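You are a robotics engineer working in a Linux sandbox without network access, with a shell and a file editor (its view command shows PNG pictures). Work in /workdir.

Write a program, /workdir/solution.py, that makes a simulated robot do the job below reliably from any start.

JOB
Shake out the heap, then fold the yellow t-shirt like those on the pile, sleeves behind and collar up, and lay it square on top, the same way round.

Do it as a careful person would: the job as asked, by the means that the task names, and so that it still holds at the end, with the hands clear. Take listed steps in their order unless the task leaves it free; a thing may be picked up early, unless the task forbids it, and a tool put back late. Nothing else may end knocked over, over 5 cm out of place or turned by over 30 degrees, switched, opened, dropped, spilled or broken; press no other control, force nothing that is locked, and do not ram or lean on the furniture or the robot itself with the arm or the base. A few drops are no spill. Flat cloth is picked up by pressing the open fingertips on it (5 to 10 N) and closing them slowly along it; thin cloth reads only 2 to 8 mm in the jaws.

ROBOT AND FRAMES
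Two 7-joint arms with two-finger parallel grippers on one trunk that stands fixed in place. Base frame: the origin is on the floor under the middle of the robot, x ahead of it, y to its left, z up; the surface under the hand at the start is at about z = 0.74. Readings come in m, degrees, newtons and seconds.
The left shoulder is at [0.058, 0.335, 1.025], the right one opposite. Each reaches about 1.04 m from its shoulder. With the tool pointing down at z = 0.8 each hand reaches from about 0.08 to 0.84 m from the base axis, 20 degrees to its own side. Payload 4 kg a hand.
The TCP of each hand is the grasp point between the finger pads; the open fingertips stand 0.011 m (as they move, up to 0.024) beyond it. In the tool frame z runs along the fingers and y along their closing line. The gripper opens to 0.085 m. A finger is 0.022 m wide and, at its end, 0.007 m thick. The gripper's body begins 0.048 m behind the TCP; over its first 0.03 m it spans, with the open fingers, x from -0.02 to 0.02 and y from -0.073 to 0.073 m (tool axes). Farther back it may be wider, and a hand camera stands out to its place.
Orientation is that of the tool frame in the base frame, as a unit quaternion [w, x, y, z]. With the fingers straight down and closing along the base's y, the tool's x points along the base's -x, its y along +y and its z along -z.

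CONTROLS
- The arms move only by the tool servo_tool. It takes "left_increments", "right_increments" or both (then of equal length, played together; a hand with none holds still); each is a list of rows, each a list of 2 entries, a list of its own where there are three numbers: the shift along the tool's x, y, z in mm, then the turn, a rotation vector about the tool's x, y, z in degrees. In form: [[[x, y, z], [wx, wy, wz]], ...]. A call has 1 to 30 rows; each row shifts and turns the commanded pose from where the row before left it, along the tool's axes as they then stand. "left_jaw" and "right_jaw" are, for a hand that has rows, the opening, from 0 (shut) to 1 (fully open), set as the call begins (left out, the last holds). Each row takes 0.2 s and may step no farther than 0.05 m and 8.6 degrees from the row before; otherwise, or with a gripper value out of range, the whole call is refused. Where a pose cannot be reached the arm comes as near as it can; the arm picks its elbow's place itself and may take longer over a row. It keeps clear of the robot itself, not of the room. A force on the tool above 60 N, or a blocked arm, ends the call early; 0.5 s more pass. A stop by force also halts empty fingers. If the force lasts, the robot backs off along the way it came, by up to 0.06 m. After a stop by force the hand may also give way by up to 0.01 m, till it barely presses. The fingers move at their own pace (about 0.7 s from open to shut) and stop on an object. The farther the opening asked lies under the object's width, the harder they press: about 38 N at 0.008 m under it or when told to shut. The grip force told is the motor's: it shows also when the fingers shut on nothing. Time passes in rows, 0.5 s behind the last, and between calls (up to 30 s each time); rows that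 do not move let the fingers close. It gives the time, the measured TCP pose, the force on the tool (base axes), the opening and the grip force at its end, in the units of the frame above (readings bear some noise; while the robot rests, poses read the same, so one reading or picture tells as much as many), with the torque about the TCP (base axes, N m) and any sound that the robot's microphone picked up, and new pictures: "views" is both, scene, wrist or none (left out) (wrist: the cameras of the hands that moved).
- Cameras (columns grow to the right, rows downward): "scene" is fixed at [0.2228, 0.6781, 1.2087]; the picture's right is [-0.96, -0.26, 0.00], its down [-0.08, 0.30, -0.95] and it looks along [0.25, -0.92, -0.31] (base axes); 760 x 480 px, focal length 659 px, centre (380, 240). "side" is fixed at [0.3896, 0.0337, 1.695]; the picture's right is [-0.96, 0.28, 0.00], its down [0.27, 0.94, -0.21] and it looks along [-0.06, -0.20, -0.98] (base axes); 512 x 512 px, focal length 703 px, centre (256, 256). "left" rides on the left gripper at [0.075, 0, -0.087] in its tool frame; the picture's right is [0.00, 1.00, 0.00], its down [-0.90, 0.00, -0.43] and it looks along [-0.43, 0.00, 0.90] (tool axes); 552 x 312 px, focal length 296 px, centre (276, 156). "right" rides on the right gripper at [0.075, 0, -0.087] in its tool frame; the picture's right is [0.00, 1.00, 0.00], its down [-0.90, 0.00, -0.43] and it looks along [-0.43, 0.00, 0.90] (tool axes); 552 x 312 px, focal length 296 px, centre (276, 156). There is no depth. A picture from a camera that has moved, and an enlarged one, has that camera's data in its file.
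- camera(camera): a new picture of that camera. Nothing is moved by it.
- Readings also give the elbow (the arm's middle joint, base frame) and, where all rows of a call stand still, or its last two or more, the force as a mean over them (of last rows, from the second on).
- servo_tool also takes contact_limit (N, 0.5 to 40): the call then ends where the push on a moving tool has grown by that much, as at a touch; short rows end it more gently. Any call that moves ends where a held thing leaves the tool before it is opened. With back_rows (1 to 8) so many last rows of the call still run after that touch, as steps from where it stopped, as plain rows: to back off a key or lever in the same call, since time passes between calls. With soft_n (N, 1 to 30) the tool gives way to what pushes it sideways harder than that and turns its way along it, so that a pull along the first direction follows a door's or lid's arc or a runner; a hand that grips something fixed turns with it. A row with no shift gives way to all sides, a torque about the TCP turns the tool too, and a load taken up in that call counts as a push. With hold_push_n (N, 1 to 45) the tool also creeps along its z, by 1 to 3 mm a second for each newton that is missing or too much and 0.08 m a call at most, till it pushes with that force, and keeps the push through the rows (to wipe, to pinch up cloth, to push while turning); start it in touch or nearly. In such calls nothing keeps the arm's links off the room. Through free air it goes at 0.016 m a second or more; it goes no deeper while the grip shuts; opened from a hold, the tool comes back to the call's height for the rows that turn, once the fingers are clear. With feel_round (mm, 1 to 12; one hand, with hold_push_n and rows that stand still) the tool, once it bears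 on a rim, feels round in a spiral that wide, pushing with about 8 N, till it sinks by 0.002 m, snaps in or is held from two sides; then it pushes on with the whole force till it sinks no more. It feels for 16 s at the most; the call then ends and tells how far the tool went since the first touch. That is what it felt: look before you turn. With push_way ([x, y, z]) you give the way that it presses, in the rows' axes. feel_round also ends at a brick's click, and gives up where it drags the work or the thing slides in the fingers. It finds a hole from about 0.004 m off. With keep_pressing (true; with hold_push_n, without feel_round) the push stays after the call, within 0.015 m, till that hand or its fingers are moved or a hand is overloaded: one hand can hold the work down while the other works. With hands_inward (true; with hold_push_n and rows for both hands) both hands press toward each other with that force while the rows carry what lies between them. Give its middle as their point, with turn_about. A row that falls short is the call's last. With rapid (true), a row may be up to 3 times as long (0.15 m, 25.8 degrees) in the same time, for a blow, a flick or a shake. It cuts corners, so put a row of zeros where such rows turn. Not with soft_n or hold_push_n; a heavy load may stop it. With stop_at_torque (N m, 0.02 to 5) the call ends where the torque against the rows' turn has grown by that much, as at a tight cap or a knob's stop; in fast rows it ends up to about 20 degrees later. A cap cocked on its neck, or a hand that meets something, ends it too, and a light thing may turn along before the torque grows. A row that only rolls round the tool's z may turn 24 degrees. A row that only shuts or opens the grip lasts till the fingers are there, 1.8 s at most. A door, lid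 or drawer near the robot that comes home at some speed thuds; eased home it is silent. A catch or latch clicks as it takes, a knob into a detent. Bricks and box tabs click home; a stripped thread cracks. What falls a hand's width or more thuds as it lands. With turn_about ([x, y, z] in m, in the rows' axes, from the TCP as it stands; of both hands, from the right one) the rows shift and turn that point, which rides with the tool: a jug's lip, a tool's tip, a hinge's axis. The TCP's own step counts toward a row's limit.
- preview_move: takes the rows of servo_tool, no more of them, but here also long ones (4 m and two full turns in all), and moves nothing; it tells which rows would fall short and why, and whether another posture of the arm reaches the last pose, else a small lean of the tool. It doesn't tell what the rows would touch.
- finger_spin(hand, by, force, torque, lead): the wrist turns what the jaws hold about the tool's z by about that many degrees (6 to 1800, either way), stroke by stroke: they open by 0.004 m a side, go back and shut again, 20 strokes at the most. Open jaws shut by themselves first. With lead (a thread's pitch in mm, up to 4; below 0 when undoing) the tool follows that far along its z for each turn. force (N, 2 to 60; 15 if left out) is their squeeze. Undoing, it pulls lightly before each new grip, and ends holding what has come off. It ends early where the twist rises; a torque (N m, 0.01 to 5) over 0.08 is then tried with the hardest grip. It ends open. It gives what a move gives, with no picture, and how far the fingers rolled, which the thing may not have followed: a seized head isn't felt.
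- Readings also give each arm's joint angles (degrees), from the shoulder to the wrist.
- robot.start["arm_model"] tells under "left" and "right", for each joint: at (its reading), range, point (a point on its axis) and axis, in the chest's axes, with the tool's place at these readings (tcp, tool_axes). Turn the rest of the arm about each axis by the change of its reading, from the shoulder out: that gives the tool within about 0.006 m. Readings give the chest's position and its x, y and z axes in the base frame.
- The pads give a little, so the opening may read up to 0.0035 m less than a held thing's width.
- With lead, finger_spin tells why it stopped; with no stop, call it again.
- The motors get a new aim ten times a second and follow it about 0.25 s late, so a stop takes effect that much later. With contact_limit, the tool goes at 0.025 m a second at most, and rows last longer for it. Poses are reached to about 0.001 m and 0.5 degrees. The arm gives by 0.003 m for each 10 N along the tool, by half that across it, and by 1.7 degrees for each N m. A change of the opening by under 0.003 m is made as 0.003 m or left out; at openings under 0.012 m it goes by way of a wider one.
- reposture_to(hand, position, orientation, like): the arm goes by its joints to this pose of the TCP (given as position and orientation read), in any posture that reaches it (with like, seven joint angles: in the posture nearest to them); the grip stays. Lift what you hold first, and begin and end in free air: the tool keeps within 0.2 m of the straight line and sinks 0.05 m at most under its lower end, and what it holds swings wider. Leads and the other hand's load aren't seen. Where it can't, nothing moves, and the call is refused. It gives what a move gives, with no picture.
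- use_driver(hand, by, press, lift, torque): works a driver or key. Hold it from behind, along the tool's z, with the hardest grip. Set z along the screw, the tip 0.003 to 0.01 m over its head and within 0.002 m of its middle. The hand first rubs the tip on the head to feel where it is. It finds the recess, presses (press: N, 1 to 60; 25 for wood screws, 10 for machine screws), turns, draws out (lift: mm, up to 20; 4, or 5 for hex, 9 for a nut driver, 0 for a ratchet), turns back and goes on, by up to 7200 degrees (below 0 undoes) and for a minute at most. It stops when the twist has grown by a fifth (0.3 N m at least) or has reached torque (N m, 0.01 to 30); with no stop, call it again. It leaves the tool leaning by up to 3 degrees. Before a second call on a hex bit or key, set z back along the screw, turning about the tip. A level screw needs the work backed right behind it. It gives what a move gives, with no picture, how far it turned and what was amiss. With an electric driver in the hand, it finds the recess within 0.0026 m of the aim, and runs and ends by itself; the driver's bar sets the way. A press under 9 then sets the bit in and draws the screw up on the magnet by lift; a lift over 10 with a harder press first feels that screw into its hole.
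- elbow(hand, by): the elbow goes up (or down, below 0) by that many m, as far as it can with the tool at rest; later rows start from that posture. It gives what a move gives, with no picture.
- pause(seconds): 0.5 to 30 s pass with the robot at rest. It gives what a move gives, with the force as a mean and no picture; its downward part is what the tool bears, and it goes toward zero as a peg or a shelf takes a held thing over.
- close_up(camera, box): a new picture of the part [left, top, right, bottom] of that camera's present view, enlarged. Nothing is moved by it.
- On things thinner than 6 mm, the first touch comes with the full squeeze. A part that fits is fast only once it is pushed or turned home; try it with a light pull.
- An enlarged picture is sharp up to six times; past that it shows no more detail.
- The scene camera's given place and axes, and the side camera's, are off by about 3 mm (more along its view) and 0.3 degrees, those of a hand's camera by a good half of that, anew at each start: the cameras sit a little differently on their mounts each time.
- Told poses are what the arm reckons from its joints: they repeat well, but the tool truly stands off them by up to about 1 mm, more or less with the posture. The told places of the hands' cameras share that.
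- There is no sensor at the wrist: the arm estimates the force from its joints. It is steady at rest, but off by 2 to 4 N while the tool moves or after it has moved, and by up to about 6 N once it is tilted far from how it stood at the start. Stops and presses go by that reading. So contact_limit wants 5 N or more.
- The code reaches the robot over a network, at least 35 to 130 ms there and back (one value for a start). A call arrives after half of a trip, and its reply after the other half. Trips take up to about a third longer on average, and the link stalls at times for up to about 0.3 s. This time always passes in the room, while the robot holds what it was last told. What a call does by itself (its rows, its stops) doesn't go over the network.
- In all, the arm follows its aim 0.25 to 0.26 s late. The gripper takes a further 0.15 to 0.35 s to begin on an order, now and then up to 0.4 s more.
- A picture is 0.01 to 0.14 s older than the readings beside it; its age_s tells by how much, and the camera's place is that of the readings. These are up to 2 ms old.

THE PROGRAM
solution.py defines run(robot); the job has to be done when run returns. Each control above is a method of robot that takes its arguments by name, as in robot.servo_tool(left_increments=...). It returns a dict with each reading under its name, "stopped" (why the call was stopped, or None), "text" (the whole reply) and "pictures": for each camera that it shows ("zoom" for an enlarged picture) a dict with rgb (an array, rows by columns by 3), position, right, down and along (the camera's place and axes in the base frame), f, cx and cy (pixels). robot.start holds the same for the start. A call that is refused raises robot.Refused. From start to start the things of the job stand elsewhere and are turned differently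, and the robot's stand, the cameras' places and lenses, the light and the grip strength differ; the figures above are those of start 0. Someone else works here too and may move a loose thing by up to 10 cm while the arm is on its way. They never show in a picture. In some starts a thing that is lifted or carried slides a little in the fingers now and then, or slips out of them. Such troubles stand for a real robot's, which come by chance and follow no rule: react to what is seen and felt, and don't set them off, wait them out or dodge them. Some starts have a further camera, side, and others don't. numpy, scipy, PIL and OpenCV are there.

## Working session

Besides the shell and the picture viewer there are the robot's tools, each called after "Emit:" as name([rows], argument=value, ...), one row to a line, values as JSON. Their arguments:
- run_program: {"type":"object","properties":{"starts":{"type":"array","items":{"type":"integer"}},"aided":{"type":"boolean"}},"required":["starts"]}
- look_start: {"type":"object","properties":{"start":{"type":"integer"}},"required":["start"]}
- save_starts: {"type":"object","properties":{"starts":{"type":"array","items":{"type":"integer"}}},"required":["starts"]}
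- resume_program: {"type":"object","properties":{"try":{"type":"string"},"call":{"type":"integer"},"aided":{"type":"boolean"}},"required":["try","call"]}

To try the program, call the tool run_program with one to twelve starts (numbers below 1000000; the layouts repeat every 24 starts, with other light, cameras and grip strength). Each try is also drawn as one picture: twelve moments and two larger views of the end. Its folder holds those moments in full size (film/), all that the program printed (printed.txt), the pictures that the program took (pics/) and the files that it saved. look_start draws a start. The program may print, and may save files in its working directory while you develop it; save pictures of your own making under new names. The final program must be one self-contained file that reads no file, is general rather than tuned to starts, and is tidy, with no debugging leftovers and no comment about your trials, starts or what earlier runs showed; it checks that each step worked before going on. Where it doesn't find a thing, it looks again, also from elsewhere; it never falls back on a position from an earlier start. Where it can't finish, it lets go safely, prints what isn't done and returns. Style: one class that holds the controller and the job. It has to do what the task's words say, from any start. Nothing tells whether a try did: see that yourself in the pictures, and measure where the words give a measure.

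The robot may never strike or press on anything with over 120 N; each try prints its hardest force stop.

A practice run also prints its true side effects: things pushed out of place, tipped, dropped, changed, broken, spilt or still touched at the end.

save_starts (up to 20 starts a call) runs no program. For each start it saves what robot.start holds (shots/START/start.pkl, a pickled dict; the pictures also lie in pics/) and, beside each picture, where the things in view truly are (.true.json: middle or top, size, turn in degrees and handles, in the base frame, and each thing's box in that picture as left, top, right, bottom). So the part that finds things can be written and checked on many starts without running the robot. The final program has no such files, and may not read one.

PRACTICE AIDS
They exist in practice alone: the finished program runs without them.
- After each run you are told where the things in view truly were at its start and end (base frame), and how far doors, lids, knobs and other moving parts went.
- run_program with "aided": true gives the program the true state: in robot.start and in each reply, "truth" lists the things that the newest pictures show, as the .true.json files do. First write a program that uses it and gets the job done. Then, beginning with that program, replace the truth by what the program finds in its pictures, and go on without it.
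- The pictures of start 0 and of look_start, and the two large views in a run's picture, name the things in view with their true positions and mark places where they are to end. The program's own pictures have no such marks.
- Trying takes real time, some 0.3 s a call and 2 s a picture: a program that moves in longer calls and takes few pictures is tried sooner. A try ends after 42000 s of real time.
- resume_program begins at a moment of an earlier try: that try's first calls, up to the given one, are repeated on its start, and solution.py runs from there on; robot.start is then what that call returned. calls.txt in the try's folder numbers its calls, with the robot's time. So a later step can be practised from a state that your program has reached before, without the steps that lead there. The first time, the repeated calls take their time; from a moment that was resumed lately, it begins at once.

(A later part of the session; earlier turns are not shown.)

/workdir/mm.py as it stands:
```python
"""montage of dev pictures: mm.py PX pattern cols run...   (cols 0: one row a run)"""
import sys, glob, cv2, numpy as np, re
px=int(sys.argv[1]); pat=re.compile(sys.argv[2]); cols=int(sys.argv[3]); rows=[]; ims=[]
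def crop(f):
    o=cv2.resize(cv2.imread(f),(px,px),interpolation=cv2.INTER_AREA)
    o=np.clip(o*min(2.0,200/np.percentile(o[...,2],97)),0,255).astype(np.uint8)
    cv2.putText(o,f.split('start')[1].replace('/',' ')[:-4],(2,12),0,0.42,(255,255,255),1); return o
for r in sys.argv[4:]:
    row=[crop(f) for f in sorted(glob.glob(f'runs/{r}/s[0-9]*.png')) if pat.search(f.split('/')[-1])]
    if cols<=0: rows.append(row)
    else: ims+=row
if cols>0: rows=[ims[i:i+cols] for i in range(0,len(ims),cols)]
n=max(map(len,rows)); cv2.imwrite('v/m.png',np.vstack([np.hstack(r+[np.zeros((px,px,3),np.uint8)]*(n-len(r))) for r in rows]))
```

Emit:
run_program(starts=[0,1,5,7,9,10,11,14,15,17,19,22], aided=true)

```text
start 0: the program ran to its end; ended at 212 s after 87 calls; force stops 0; side effects: none; picture: runs/014_start0/film.png
truly, at the start (base frame, m): yellow t-shirt middle [0.451, -0.044, 0.774], its own corners (two of the hem, then the upper outer ends) [[0.349, -0.066, 0.742], [0.444, -0.076, 0.741], [0.528, -0.104, 0.743], [0.415, 0.053, 0.741]], the middle of its top edge [0.549, -0.001, 0.751], 23% lying open; folded yellow t-shirt middle [0.44, -0.271, 0.778], turned -115.0 degrees; folded yellow t-shirt middle [0.439, -0.27, 0.758], turned -116.0 degrees; pile board middle [0.444, -0.271, 0.744], turned -116.0 degrees
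truly, at the end (base frame, m): yellow t-shirt middle [0.434, -0.263, 0.804], its own corners (two of the hem, then the upper outer ends) [[0.49, -0.284, 0.795], [0.47, -0.303, 0.797], [0.457, -0.326, 0.797], [0.503, -0.261, 0.802]], the middle of its top edge [0.524, -0.302, 0.79], 27% lying open; folded yellow t-shirt middle [0.439, -0.271, 0.778], turned -115.0 degrees; folded yellow t-shirt middle [0.439, -0.27, 0.758], turned -116.0 degrees; pile board middle [0.444, -0.271, 0.744], turned -116.0 degrees

start 1: the program ran to its end; ended at 216 s after 87 calls; force stops 0; side effects: none; picture: runs/014_start1/film.png
truly, at the start (base frame, m): yellow t-shirt middle [0.535, -0.056, 0.774], its own corners (two of the hem, then the upper outer ends) [[0.431, -0.067, 0.742], [0.524, -0.087, 0.741], [0.605, -0.124, 0.743], [0.509, 0.044, 0.741]], the middle of its top edge [0.637, -0.024, 0.751], 23% lying open; folded yellow t-shirt middle [0.409, -0.268, 0.778], turned -68.0 degrees; folded yellow t-shirt middle [0.41, -0.261, 0.758], turned -70.0 degrees; pile board middle [0.411, -0.265, 0.744], turned -69.0 degrees
truly, at the end (base frame, m): yellow t-shirt middle [0.398, -0.263, 0.804], its own corners (two of the hem, then the upper outer ends) [[0.471, -0.221, 0.809], [0.465, -0.251, 0.804], [0.444, -0.296, 0.798], [0.439, -0.21, 0.804]], the middle of its top edge [0.481, -0.215, 0.804], 26% lying open; folded yellow t-shirt middle [0.404, -0.27, 0.778], turned -67.0 degrees; folded yellow t-shirt middle [0.405, -0.263, 0.758], turned -69.0 degrees; pile board middle [0.411, -0.265, 0.744], turned -69.0 degrees
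 but not neatly")
<run_path>.GiveUp: the shirt lies on the pile, but not neatly

start 5: the program ran to its end; ended at 199 s after 87 calls; force stops 0; side effects: none; picture: runs/014_start5/film.png
truly, at the start (base frame, m): yellow t-shirt middle [0.652, -0.287, 0.774], its own corners (two of the hem, then the upper outer ends) [[0.552, -0.317, 0.742], [0.647, -0.319, 0.741], [0.733, -0.34, 0.743], [0.607, -0.194, 0.741]], the middle of its top edge [0.745, -0.235, 0.751], 22% lying open; folded yellow t-shirt middle [0.624, -0.517, 0.778], turned -77.0 degrees; folded yellow t-shirt middle [0.626, -0.51, 0.758], turned -79.0 degrees; pile board middle [0.627, -0.515, 0.744], turned -78.0 degrees
truly, at the end (base frame, m): yellow t-shirt middle [0.616, -0.527, 0.803], its own corners (two of the hem, then the upper outer ends) [[0.67, -0.507, 0.812], [0.693, -0.539, 0.796], [0.682, -0.561, 0.798], [0.64, -0.479, 0.798]], the middle of its top edge [0.704, -0.507, 0.79], 28% lying open; folded yellow t-shirt middle [0.623, -0.517, 0.778], turned -77.0 degrees; folded yellow t-shirt middle [0.625, -0.51, 0.758], turned -79.0 degrees; pile board middle [0.627, -0.515, 0.744], turned -78.0 degrees
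solution.py:602: RuntimeWarning: Mean of empty slice.
  cloth = (view["yellow"] | view["blue"])[(around > radius + 0.008) & (around < 0.06)].mean()
  ret = ret.dtype.type(ret / rcount)
 but not neatly")
<run_path>.GiveUp: the shirt lies on the pile, but not neatly

start 7: the program ran to its end; ended at 160 s after 62 calls; force stops 0; side effects: none; picture: runs/014_start7/film.png
truly, at the start (base frame, m): yellow t-shirt middle [0.578, 0.077, 0.774], its own corners (two of the hem, then the upper outer ends) [[0.476, 0.099, 0.742], [0.558, 0.051, 0.741], [0.623, -0.009, 0.743], [0.585, 0.181, 0.741]], the middle of its top edge [0.685, 0.077, 0.751], 23% lying open; folded yellow t-shirt middle [0.592, -0.201, 0.778], turned -105.0 degrees; folded yellow t-shirt middle [0.594, -0.2, 0.758], turned -106.0 degrees; pile board middle [0.596, -0.2, 0.744], turned -105.0 degrees
truly, at the end (base frame, m): yellow t-shirt middle [0.61, 0.182, 0.748], its own corners (two of the hem, then the upper outer ends) [[0.762, 0.306, 0.754], [0.773, 0.288, 0.764], [0.56, 0.082, 0.755], [0.531, 0.161, 0.752]], the middle of its top edge [0.468, 0.078, 0.742], 47% lying open
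ot on the pile")
<run_path>.GiveUp: the shirt is not folded and not on the pile

start 9: the program ran to its end; ended at 481 s after 212 calls; force stops 0; side effects: none; picture: runs/014_start9/film.png
truly, at the start (base frame, m): yellow t-shirt middle [0.501, -0.099, 0.774], its own corners (two of the hem, then the upper outer ends) [[0.398, -0.115, 0.742], [0.491, -0.131, 0.741], [0.573, -0.164, 0.743], [0.47, 0.0, 0.741]], the middle of its top edge [0.601, -0.062, 0.751], 23% lying open; folded yellow t-shirt middle [0.648, -0.341, 0.778], turned -70.0 degrees; folded yellow t-shirt middle [0.649, -0.334, 0.758], turned -71.0 degrees; pile board middle [0.651, -0.338, 0.744], turned -71.0 degrees
truly, at the end (base frame, m): yellow t-shirt middle [0.644, -0.341, 0.802], its own corners (two of the hem, then the upper outer ends) [[0.724, -0.296, 0.801], [0.737, -0.358, 0.803], [0.718, -0.386, 0.8], [0.666, -0.265, 0.798]], the middle of its top edge [0.728, -0.314, 0.802], 28% lying open; folded yellow t-shirt middle [0.642, -0.344, 0.778], turned -70.0 degrees; folded yellow t-shirt middle [0.644, -0.336, 0.758], turned -71.0 degrees; pile board middle [0.651, -0.338, 0.744], turned -71.0 degrees
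 but not neatly")
<run_path>.GiveUp: the shirt lies on the pile, but not neatly

start 10: the program ran to its end; ended at 207 s after 87 calls; force stops 0; side effects: none; picture: runs/014_start10/film.png
truly, at the start (base frame, m): yellow t-shirt middle [0.474, 0.029, 0.774], its own corners (two of the hem, then the upper outer ends) [[0.37, 0.036, 0.742], [0.458, 0.0, 0.741], [0.531, -0.05, 0.743], [0.465, 0.132, 0.741]], the middle of its top edge [0.58, 0.044, 0.751], 23% lying open; folded yellow t-shirt middle [0.629, -0.23, 0.778], turned -80.0 degrees; folded yellow t-shirt middle [0.632, -0.224, 0.758], turned -81.0 degrees; pile board middle [0.632, -0.228, 0.744], turned -80.0 degrees
truly, at the end (base frame, m): yellow t-shirt middle [0.63, -0.23, 0.802], its own corners (two of the hem, then the upper outer ends) [[0.708, -0.199, 0.797], [0.701, -0.228, 0.81], [0.656, -0.277, 0.801], [0.672, -0.208, 0.797]], the middle of its top edge [0.716, -0.214, 0.793], 27% lying open; folded yellow t-shirt middle [0.629, -0.23, 0.778], turned -80.0 degrees; folded yellow t-shirt middle [0.632, -0.224, 0.758], turned -81.0 degrees; pile board middle [0.632, -0.228, 0.744], turned -80.0 degrees

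start 11: the program ran to its end; ended at 191 s after 77 calls; force stops 0; side effects: none; picture: runs/014_start11/film.png
truly, at the start (base frame, m): yellow t-shirt middle [0.443, 0.011, 0.774], its own corners (two of the hem, then the upper outer ends) [[0.339, 0.005, 0.742], [0.431, -0.02, 0.741], [0.51, -0.06, 0.743], [0.422, 0.112, 0.741]], the middle of its top edge [0.546, 0.038, 0.751], 23% lying open; folded yellow t-shirt middle [0.588, -0.276, 0.778], turned -123.0 degrees; folded yellow t-shirt middle [0.586, -0.272, 0.758], turned -124.0 degrees; pile board middle [0.592, -0.276, 0.744], turned -124.0 degrees
truly, at the end (base frame, m): yellow t-shirt middle [0.532, 0.149, 0.759], its own corners (two of the hem, then the upper outer ends) [[0.574, 0.244, 0.762], [0.589, 0.216, 0.756], [0.583, 0.189, 0.757], [0.435, 0.114, 0.741]], the middle of its top edge [0.595, 0.152, 0.791], 27% lying open
ot on the pile")
<run_path>.GiveUp: the shirt is not folded and not on the pile

start 14: the program ran to its end; ended at 218 s after 97 calls; force stops 0; side effects: none; picture: runs/014_start14/film.png
truly, at the start (base frame, m): yellow t-shirt middle [0.655, 0.341, 0.774], its own corners (two of the hem, then the upper outer ends) [[0.554, 0.315, 0.742], [0.648, 0.309, 0.741], [0.733, 0.284, 0.743], [0.614, 0.436, 0.741]], the middle of its top edge [0.751, 0.388, 0.751], 23% lying open; folded yellow t-shirt middle [0.659, 0.026, 0.778], turned -114.0 degrees; folded yellow t-shirt middle [0.659, 0.027, 0.758], turned -116.0 degrees
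truly, at the end (base frame, m): yellow t-shirt middle [0.655, 0.031, 0.801], its own corners (two of the hem, then the upper outer ends) [[0.78, 0.06, 0.789], [0.715, -0.063, 0.798], [0.655, -0.046, 0.799], [0.66, 0.107, 0.802]], the middle of its top edge [0.736, 0.011, 0.795], 30% lying open; folded yellow t-shirt middle [0.653, 0.029, 0.778], turned -114.0 degrees; folded yellow t-shirt middle [0.653, 0.029, 0.758], turned -116.0 degrees; pile board middle [0.663, 0.027, 0.744], turned -115.0 degrees
 but not neatly")
<run_path>.GiveUp: the shirt lies on the pile, but not neatly

start 15: the program ran to its end; ended at 207 s after 87 calls; force stops 0; side effects: none; picture: runs/014_start15/film.png
truly, at the start (base frame, m): yellow t-shirt middle [0.471, 0.064, 0.774], its own corners (two of the hem, then the upper outer ends) [[0.367, 0.06, 0.742], [0.458, 0.034, 0.741], [0.536, -0.009, 0.743], [0.452, 0.165, 0.741]], the middle of its top edge [0.575, 0.089, 0.751], 23% lying open; folded yellow t-shirt middle [0.585, -0.197, 0.778], turned -75.0 degrees; folded yellow t-shirt middle [0.587, -0.19, 0.758], turned -77.0 degrees; pile board middle [0.588, -0.195, 0.744], turned -76.0 degrees
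truly, at the end (base frame, m): yellow t-shirt middle [0.591, -0.195, 0.802], its own corners (two of the hem, then the upper outer ends) [[0.648, -0.152, 0.806], [0.686, -0.262, 0.79], [0.701, -0.246, 0.786], [0.638, -0.149, 0.807]], the middle of its top edge [0.67, -0.144, 0.79], 31% lying open; folded yellow t-shirt middle [0.585, -0.197, 0.778], turned -75.0 degrees; folded yellow t-shirt middle [0.587, -0.19, 0.758], turned -77.0 degrees; pile board middle [0.588, -0.195, 0.744], turned -76.0 degrees
 but not neatly")
<run_path>.GiveUp: the shirt lies on the pile, but not neatly

start 17: the program ran to its end; ended at 689 s after 299 calls; force stops 0; side effects: none; picture: runs/014_start17/film.png
truly, at the start (base frame, m): yellow t-shirt middle [0.541, 0.043, 0.774], its own corners (two of the hem, then the upper outer ends) [[0.446, 0.001, 0.742], [0.54, 0.011, 0.741], [0.628, 0.001, 0.743], [0.485, 0.131, 0.741]], the middle of its top edge [0.627, 0.106, 0.751], 23% lying open; folded yellow t-shirt middle [0.492, -0.182, 0.778], turned -99.0 degrees; folded yellow t-shirt middle [0.494, -0.18, 0.758], turned -101.0 degrees; pile board middle [0.496, -0.181, 0.744], turned -100.0 degrees
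truly, at the end (base frame, m): yellow t-shirt middle [0.312, 0.179, 0.749], its own corners (two of the hem, then the upper outer ends) [[0.427, 0.223, 0.742], [0.276, 0.434, 0.752], [0.327, 0.151, 0.764], [0.294, -0.036, 0.741]], the middle of its top edge [0.409, 0.072, 0.742], 42% lying open; folded yellow t-shirt middle [0.492, -0.182, 0.778], turned -99.0 degrees; folded yellow t-shirt middle [0.494, -0.18, 0.758], turned -101.0 degrees; pile board middle [0.496, -0.181, 0.744], turned -100.0 degrees
 be shaken out flat")
<run_path>.GiveUp: the shirt could not be shaken out flat

start 19: the program ran to its end; ended at 195 s after 77 calls; force stops 0; side effects: none; picture: runs/014_start19/film.png
truly, at the start (base frame, m): yellow t-shirt middle [0.64, 0.095, 0.774], its own corners (two of the hem, then the upper outer ends) [[0.537, 0.106, 0.742], [0.623, 0.067, 0.741], [0.694, 0.014, 0.743], [0.636, 0.199, 0.741]], the middle of its top edge [0.747, 0.106, 0.751], 22% lying open; folded yellow t-shirt middle [0.636, -0.222, 0.778], turned -103.0 degrees; folded yellow t-shirt middle [0.638, -0.22, 0.758], turned -105.0 degrees; pile board middle [0.64, -0.221, 0.744], turned -104.0 degrees
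truly, at the end (base frame, m): yellow t-shirt middle [0.609, 0.19, 0.749], its own corners (two of the hem, then the upper outer ends) [[0.75, 0.324, 0.762], [0.768, 0.288, 0.769], [0.551, 0.088, 0.756], [0.518, 0.17, 0.76]], the middle of its top edge [0.471, 0.083, 0.742], 45% lying open
ot on the pile")
<run_path>.GiveUp: the shirt is not folded and not on the pile

start 22: the program ran to its end; ended at 204 s after 87 calls; force stops 0; side effects: none; picture: runs/014_start22/film.png
truly, at the start (base frame, m): yellow t-shirt middle [0.604, -0.056, 0.774], its own corners (two of the hem, then the upper outer ends) [[0.5, -0.064, 0.742], [0.592, -0.087, 0.741], [0.671, -0.126, 0.743], [0.581, 0.045, 0.741]], the middle of its top edge [0.706, -0.027, 0.751], 23% lying open; folded yellow t-shirt middle [0.661, -0.295, 0.778], turned -93.0 degrees; folded yellow t-shirt middle [0.664, -0.293, 0.758], turned -94.0 degrees; pile board middle [0.664, -0.294, 0.744], turned -93.0 degrees
truly, at the end (base frame, m): yellow t-shirt middle [0.659, -0.3, 0.802], its own corners (two of the hem, then the upper outer ends) [[0.736, -0.268, 0.798], [0.72, -0.358, 0.812], [0.705, -0.378, 0.803], [0.709, -0.291, 0.793]], the middle of its top edge [0.742, -0.295, 0.794], 30% lying open; folded yellow t-shirt middle [0.661, -0.295, 0.778], turned -93.0 degrees; folded yellow t-shirt middle [0.664, -0.293, 0.758], turned -94.0 degrees; pile board middle [0.664, -0.294, 0.744], turned -93.0 degrees
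 but not neatly")
<run_path>.GiveUp: the shirt lies on the pile, but not neatly
```

```bash
cd /workdir; python3 mm.py 300 end 5 014_start{0,1,5,9,10,14,15,17,22}; for s in 0 1 5 7 9 10 11 14 15 17 19 22; do echo "== $s" $(grep -hE "NOTE (square|packet R)|PRINT" runs/014_start$s/log.txt | cut -c19-140 | sed 's/R(\[[^]]*\]//' | head -6) $(grep -h "strip" runs/014_start$s/log.txt | sed -n '2p;4p' | sed 's/.*strip R(\[[^]]*\]/strip/;s/call.*//'); done
```

```text
== 0 packet 47.5 L0.207 W0.157) square True sun [0.011 0.011] turn -0.56 waves 0.997 over 0.013 strip -132.2 L0.389 W0.149)
== 1 packet 47.6 L0.198 W0.153) square False sun [0.001 0.022] turn 1.705 waves 1.011 over 0.015 strip -129.9 L0.392 W0.146)
== 5 packet -29.9 L0.201 W0.172) square False sun [0.011 0.002] turn 1.813 waves 1.038 over 0.02 strip 144.5 L0.386 W0.163)
== 7 T Beginning anew: the sides are not folded to the pile's width strip -142.6 L0.392 W0.142)
== 9 packet 43.4 L0.182 W0.153) square True sun [0.005 0.008] turn 5.177 waves 1.044 over 0.014 T Beginning anew: the shirt did not lie neatly on the pile packet 45.5 L0.200 W0.157) square False sun [0.001 0.007] turn -1.251 waves 1.018 over 0.023 strip -133.9 L0.393 W0.144) strip -135.3 L0.388 W0.151)
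== 10 packet 35.0 L0.183 W0.161) square True sun [0.012 0.004] turn -2.0 waves 1.034 over 0.005 strip -146.9 L0.392 W0.151)
== 11 T Beginning anew: the cloth is not in the fingers strip -140.9 L0.391 W0.149)
== 14 packet -12.6 L0.189 W0.175) square: no print strip 160.7 L0.387 W0.161)
== 15 packet 42.8 L0.190 W0.160) square False sun [0.019 0.02 ] turn 8.731 waves 0.972 over 0.042 strip -141.3 L0.395 W0.149)
== 17 T Beginning anew: the shirt is not folded like those on the pile T Shaking out anew: a move was cut short strip -132.7 L0.392 W0.150)
== 19 T Looking at the side anew: a move was cut short T Beginning anew: the sides are not folded to the pile's width strip -142.2 L0.390 W0.137)
== 22 packet 41.8 L0.201 W0.148) square False sun [0.002 0.007] turn -1.789 waves 1.063 over 0.035 strip -139.3 L0.396 W0.143)
```

View /workdir/v/m.png

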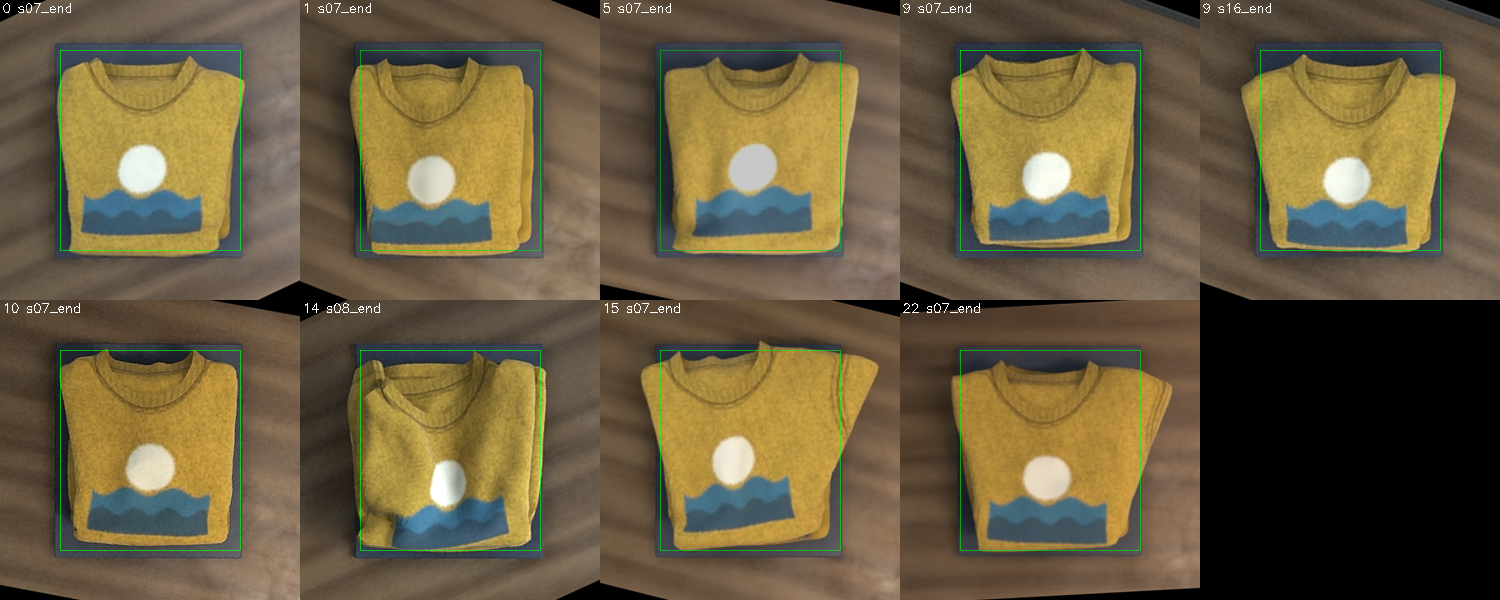

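```bash
cd /workdir && grep -h -A1 "    def " src_v1/*.py src_v2/*.py src_v3/*.py exp[1-4].py | grep '"""' | sort -u | grep -iE "pile|strip|half|crease|sleeve|fold" | cut -c9-170; ls runs | sed 's/_.*//' | uniq -c | tr '\n' ' '; grep -n '"mode"\]' src_v3/*.py | cut -c1-150
```

```text
"""Find the table, the pile and the free room beside it."""
"""Fold the hem's corner and the sleeve of one side onto the back."""
"""Lift the folded shirt by its crease and lay it on the pile, collar first."""
"""Lift the shirt along one side's crease and lay it down to and fro, so that both sleeves come to lie behind."""
"""Lift the strip across its middle, so that it hangs folded in half, and lay it on the pile, collar first."""
"""Look straight down on the pile for its place, turn, size and height."""
"""Pinch edges and lay them over a crease; moves gives each hand's (edge point, where that point is to lie)."""
"""Pinch the cloth and lay it over a crease; moves gives each hand's point and that point's mirror image."""
"""Pinch the two ends of the line along which one side is to be folded. Returns the points and how far along they lie."""
"""Take the two corners of the hem and lay the shirt out in its place for folding."""
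"""The rectangle that the outline of a folded shirt follows; up is roughly the way to its collar."""
"""The round white spot of the print on the pile, as a point of the plane at height z."""
      1 004       1 005       3 006      12 007       6 008      12 009      12 010       8 011      10 012      12 013      12 014 src_v3/d_job.py:78:        start, end = (np.array([self.near + x, self.work_middle()]) for x in ((0.06, 0.43) if self.V["mode"] == "Z" else (0.44, 0.0
src_v3/d_job.py:115:                if (area(view["blue"]) > 0.002) == (self.V["mode"] == "Z"):
src_v3/d_job.py:265:        if self.V["mode"] == "Z":
```

```bash
cd /workdir && ls runs/014_start22/film/; grep -E "^\[.*#(7[5-9]|8[0-7]) " runs/014_start22/log.txt | cut -c7-150; python3 mm.py 220 's0[3-6].png' 8 014_start{0,15,22,10,11,17}
```

```text
00_0s.png
01_17s.png
02_35s.png
03_54s.png
04_68s.png
05_86s.png
06_99s.png
07_122s.png
08_136s.png
09_157s.png
10_189s.png
11_204s.png
 180.7] #76 servo_tool rows=10 {'rapid': True} | l 0.5504 0.1764 0.8683 E 0.26 0.13 1.34 F -1.4 0.3 -0.5 w 28.1 | r 0.6287 0.0864 0.8653 E 0.38 
 182.1] #77 servo_tool rows=4 {} | l 0.5501 0.1763 0.7715 E 0.31 0.12 1.29 F -1.5 0.4 5.6 w 28.1 | r 0.6300 0.0871 0.7706 E 0.39 -0.10 1.14 F -0
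 183.3] #78 servo_tool rows=3 {'hold_push_n': 7.0} | l 0.5508 0.1761 0.7708 E 0.31 0.12 1.30 F -2.6 1.4 7.1 w 28.4 | r 0.6300 0.0870 0.7708 E 0.
 185.6] #79 servo_tool rows=2 {'hold_push_n': 7.0} | l 0.5523 0.1769 0.7713 E 0.31 0.12 1.29 F 0.6 1.3 6.8 w 6.8 | r 0.6305 0.0863 0.7721 E 0.39
 188.6] #80 servo_tool rows=8 {} | l 0.5522 0.1781 1.0522 E 0.19 0.17 1.39 F -0.4 -0.3 0.1 w 6.5 | r 0.6291 0.0818 1.0511 E 0.34 -0.15 1.29 F 0.
 192.4] #81 servo_tool rows=15 {} | l 0.7848 -0.2301 1.0401 E 0.34 0.08 1.21 F -0.1 -0.8 -0.5 w 5.9 | r 0.7820 -0.3628 1.0530 E 0.39 -0.35 1.28 
 195.8] #82 servo_tool rows=14 {} | l 0.5792 -0.2248 0.8327 E 0.31 0.02 1.16 F 0.3 -0.9 0.9 w 5.6 | r 0.5718 -0.3510 0.8364 E 0.35 -0.31 1.33 F 
 197.4] #83 servo_tool rows=2 {} | l 0.5792 -0.2249 0.8332 E 0.31 0.02 1.15 F -0.4 0.7 0.1 w 23.6 | r 0.5717 -0.3509 0.8351 E 0.35 -0.31 1.33 F 
 198.8] #84 servo_tool rows=3 {} | l 0.5786 -0.2234 0.9226 E 0.30 0.03 1.20 F -0.4 0.6 -0.4 w 23.6 | r 0.5720 -0.3505 0.9257 E 0.31 -0.31 1.36 F
 202.1] #85 servo_tool rows=9 {'rapid': True} | l 0.3604 0.3323 1.0798 E 0.05 0.31 1.45 F 0.5 0.9 1.1 w 85.1 | r 0.6136 -0.2926 1.1678 E 0.19 -0
 202.9] #86 servo_tool rows=1 {'views': 'wrist'} | r 0.6136 -0.2924 1.1679 E 0.19 -0.30 1.42 F -1.5 -0.2 -0.4 w 85.1 
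```

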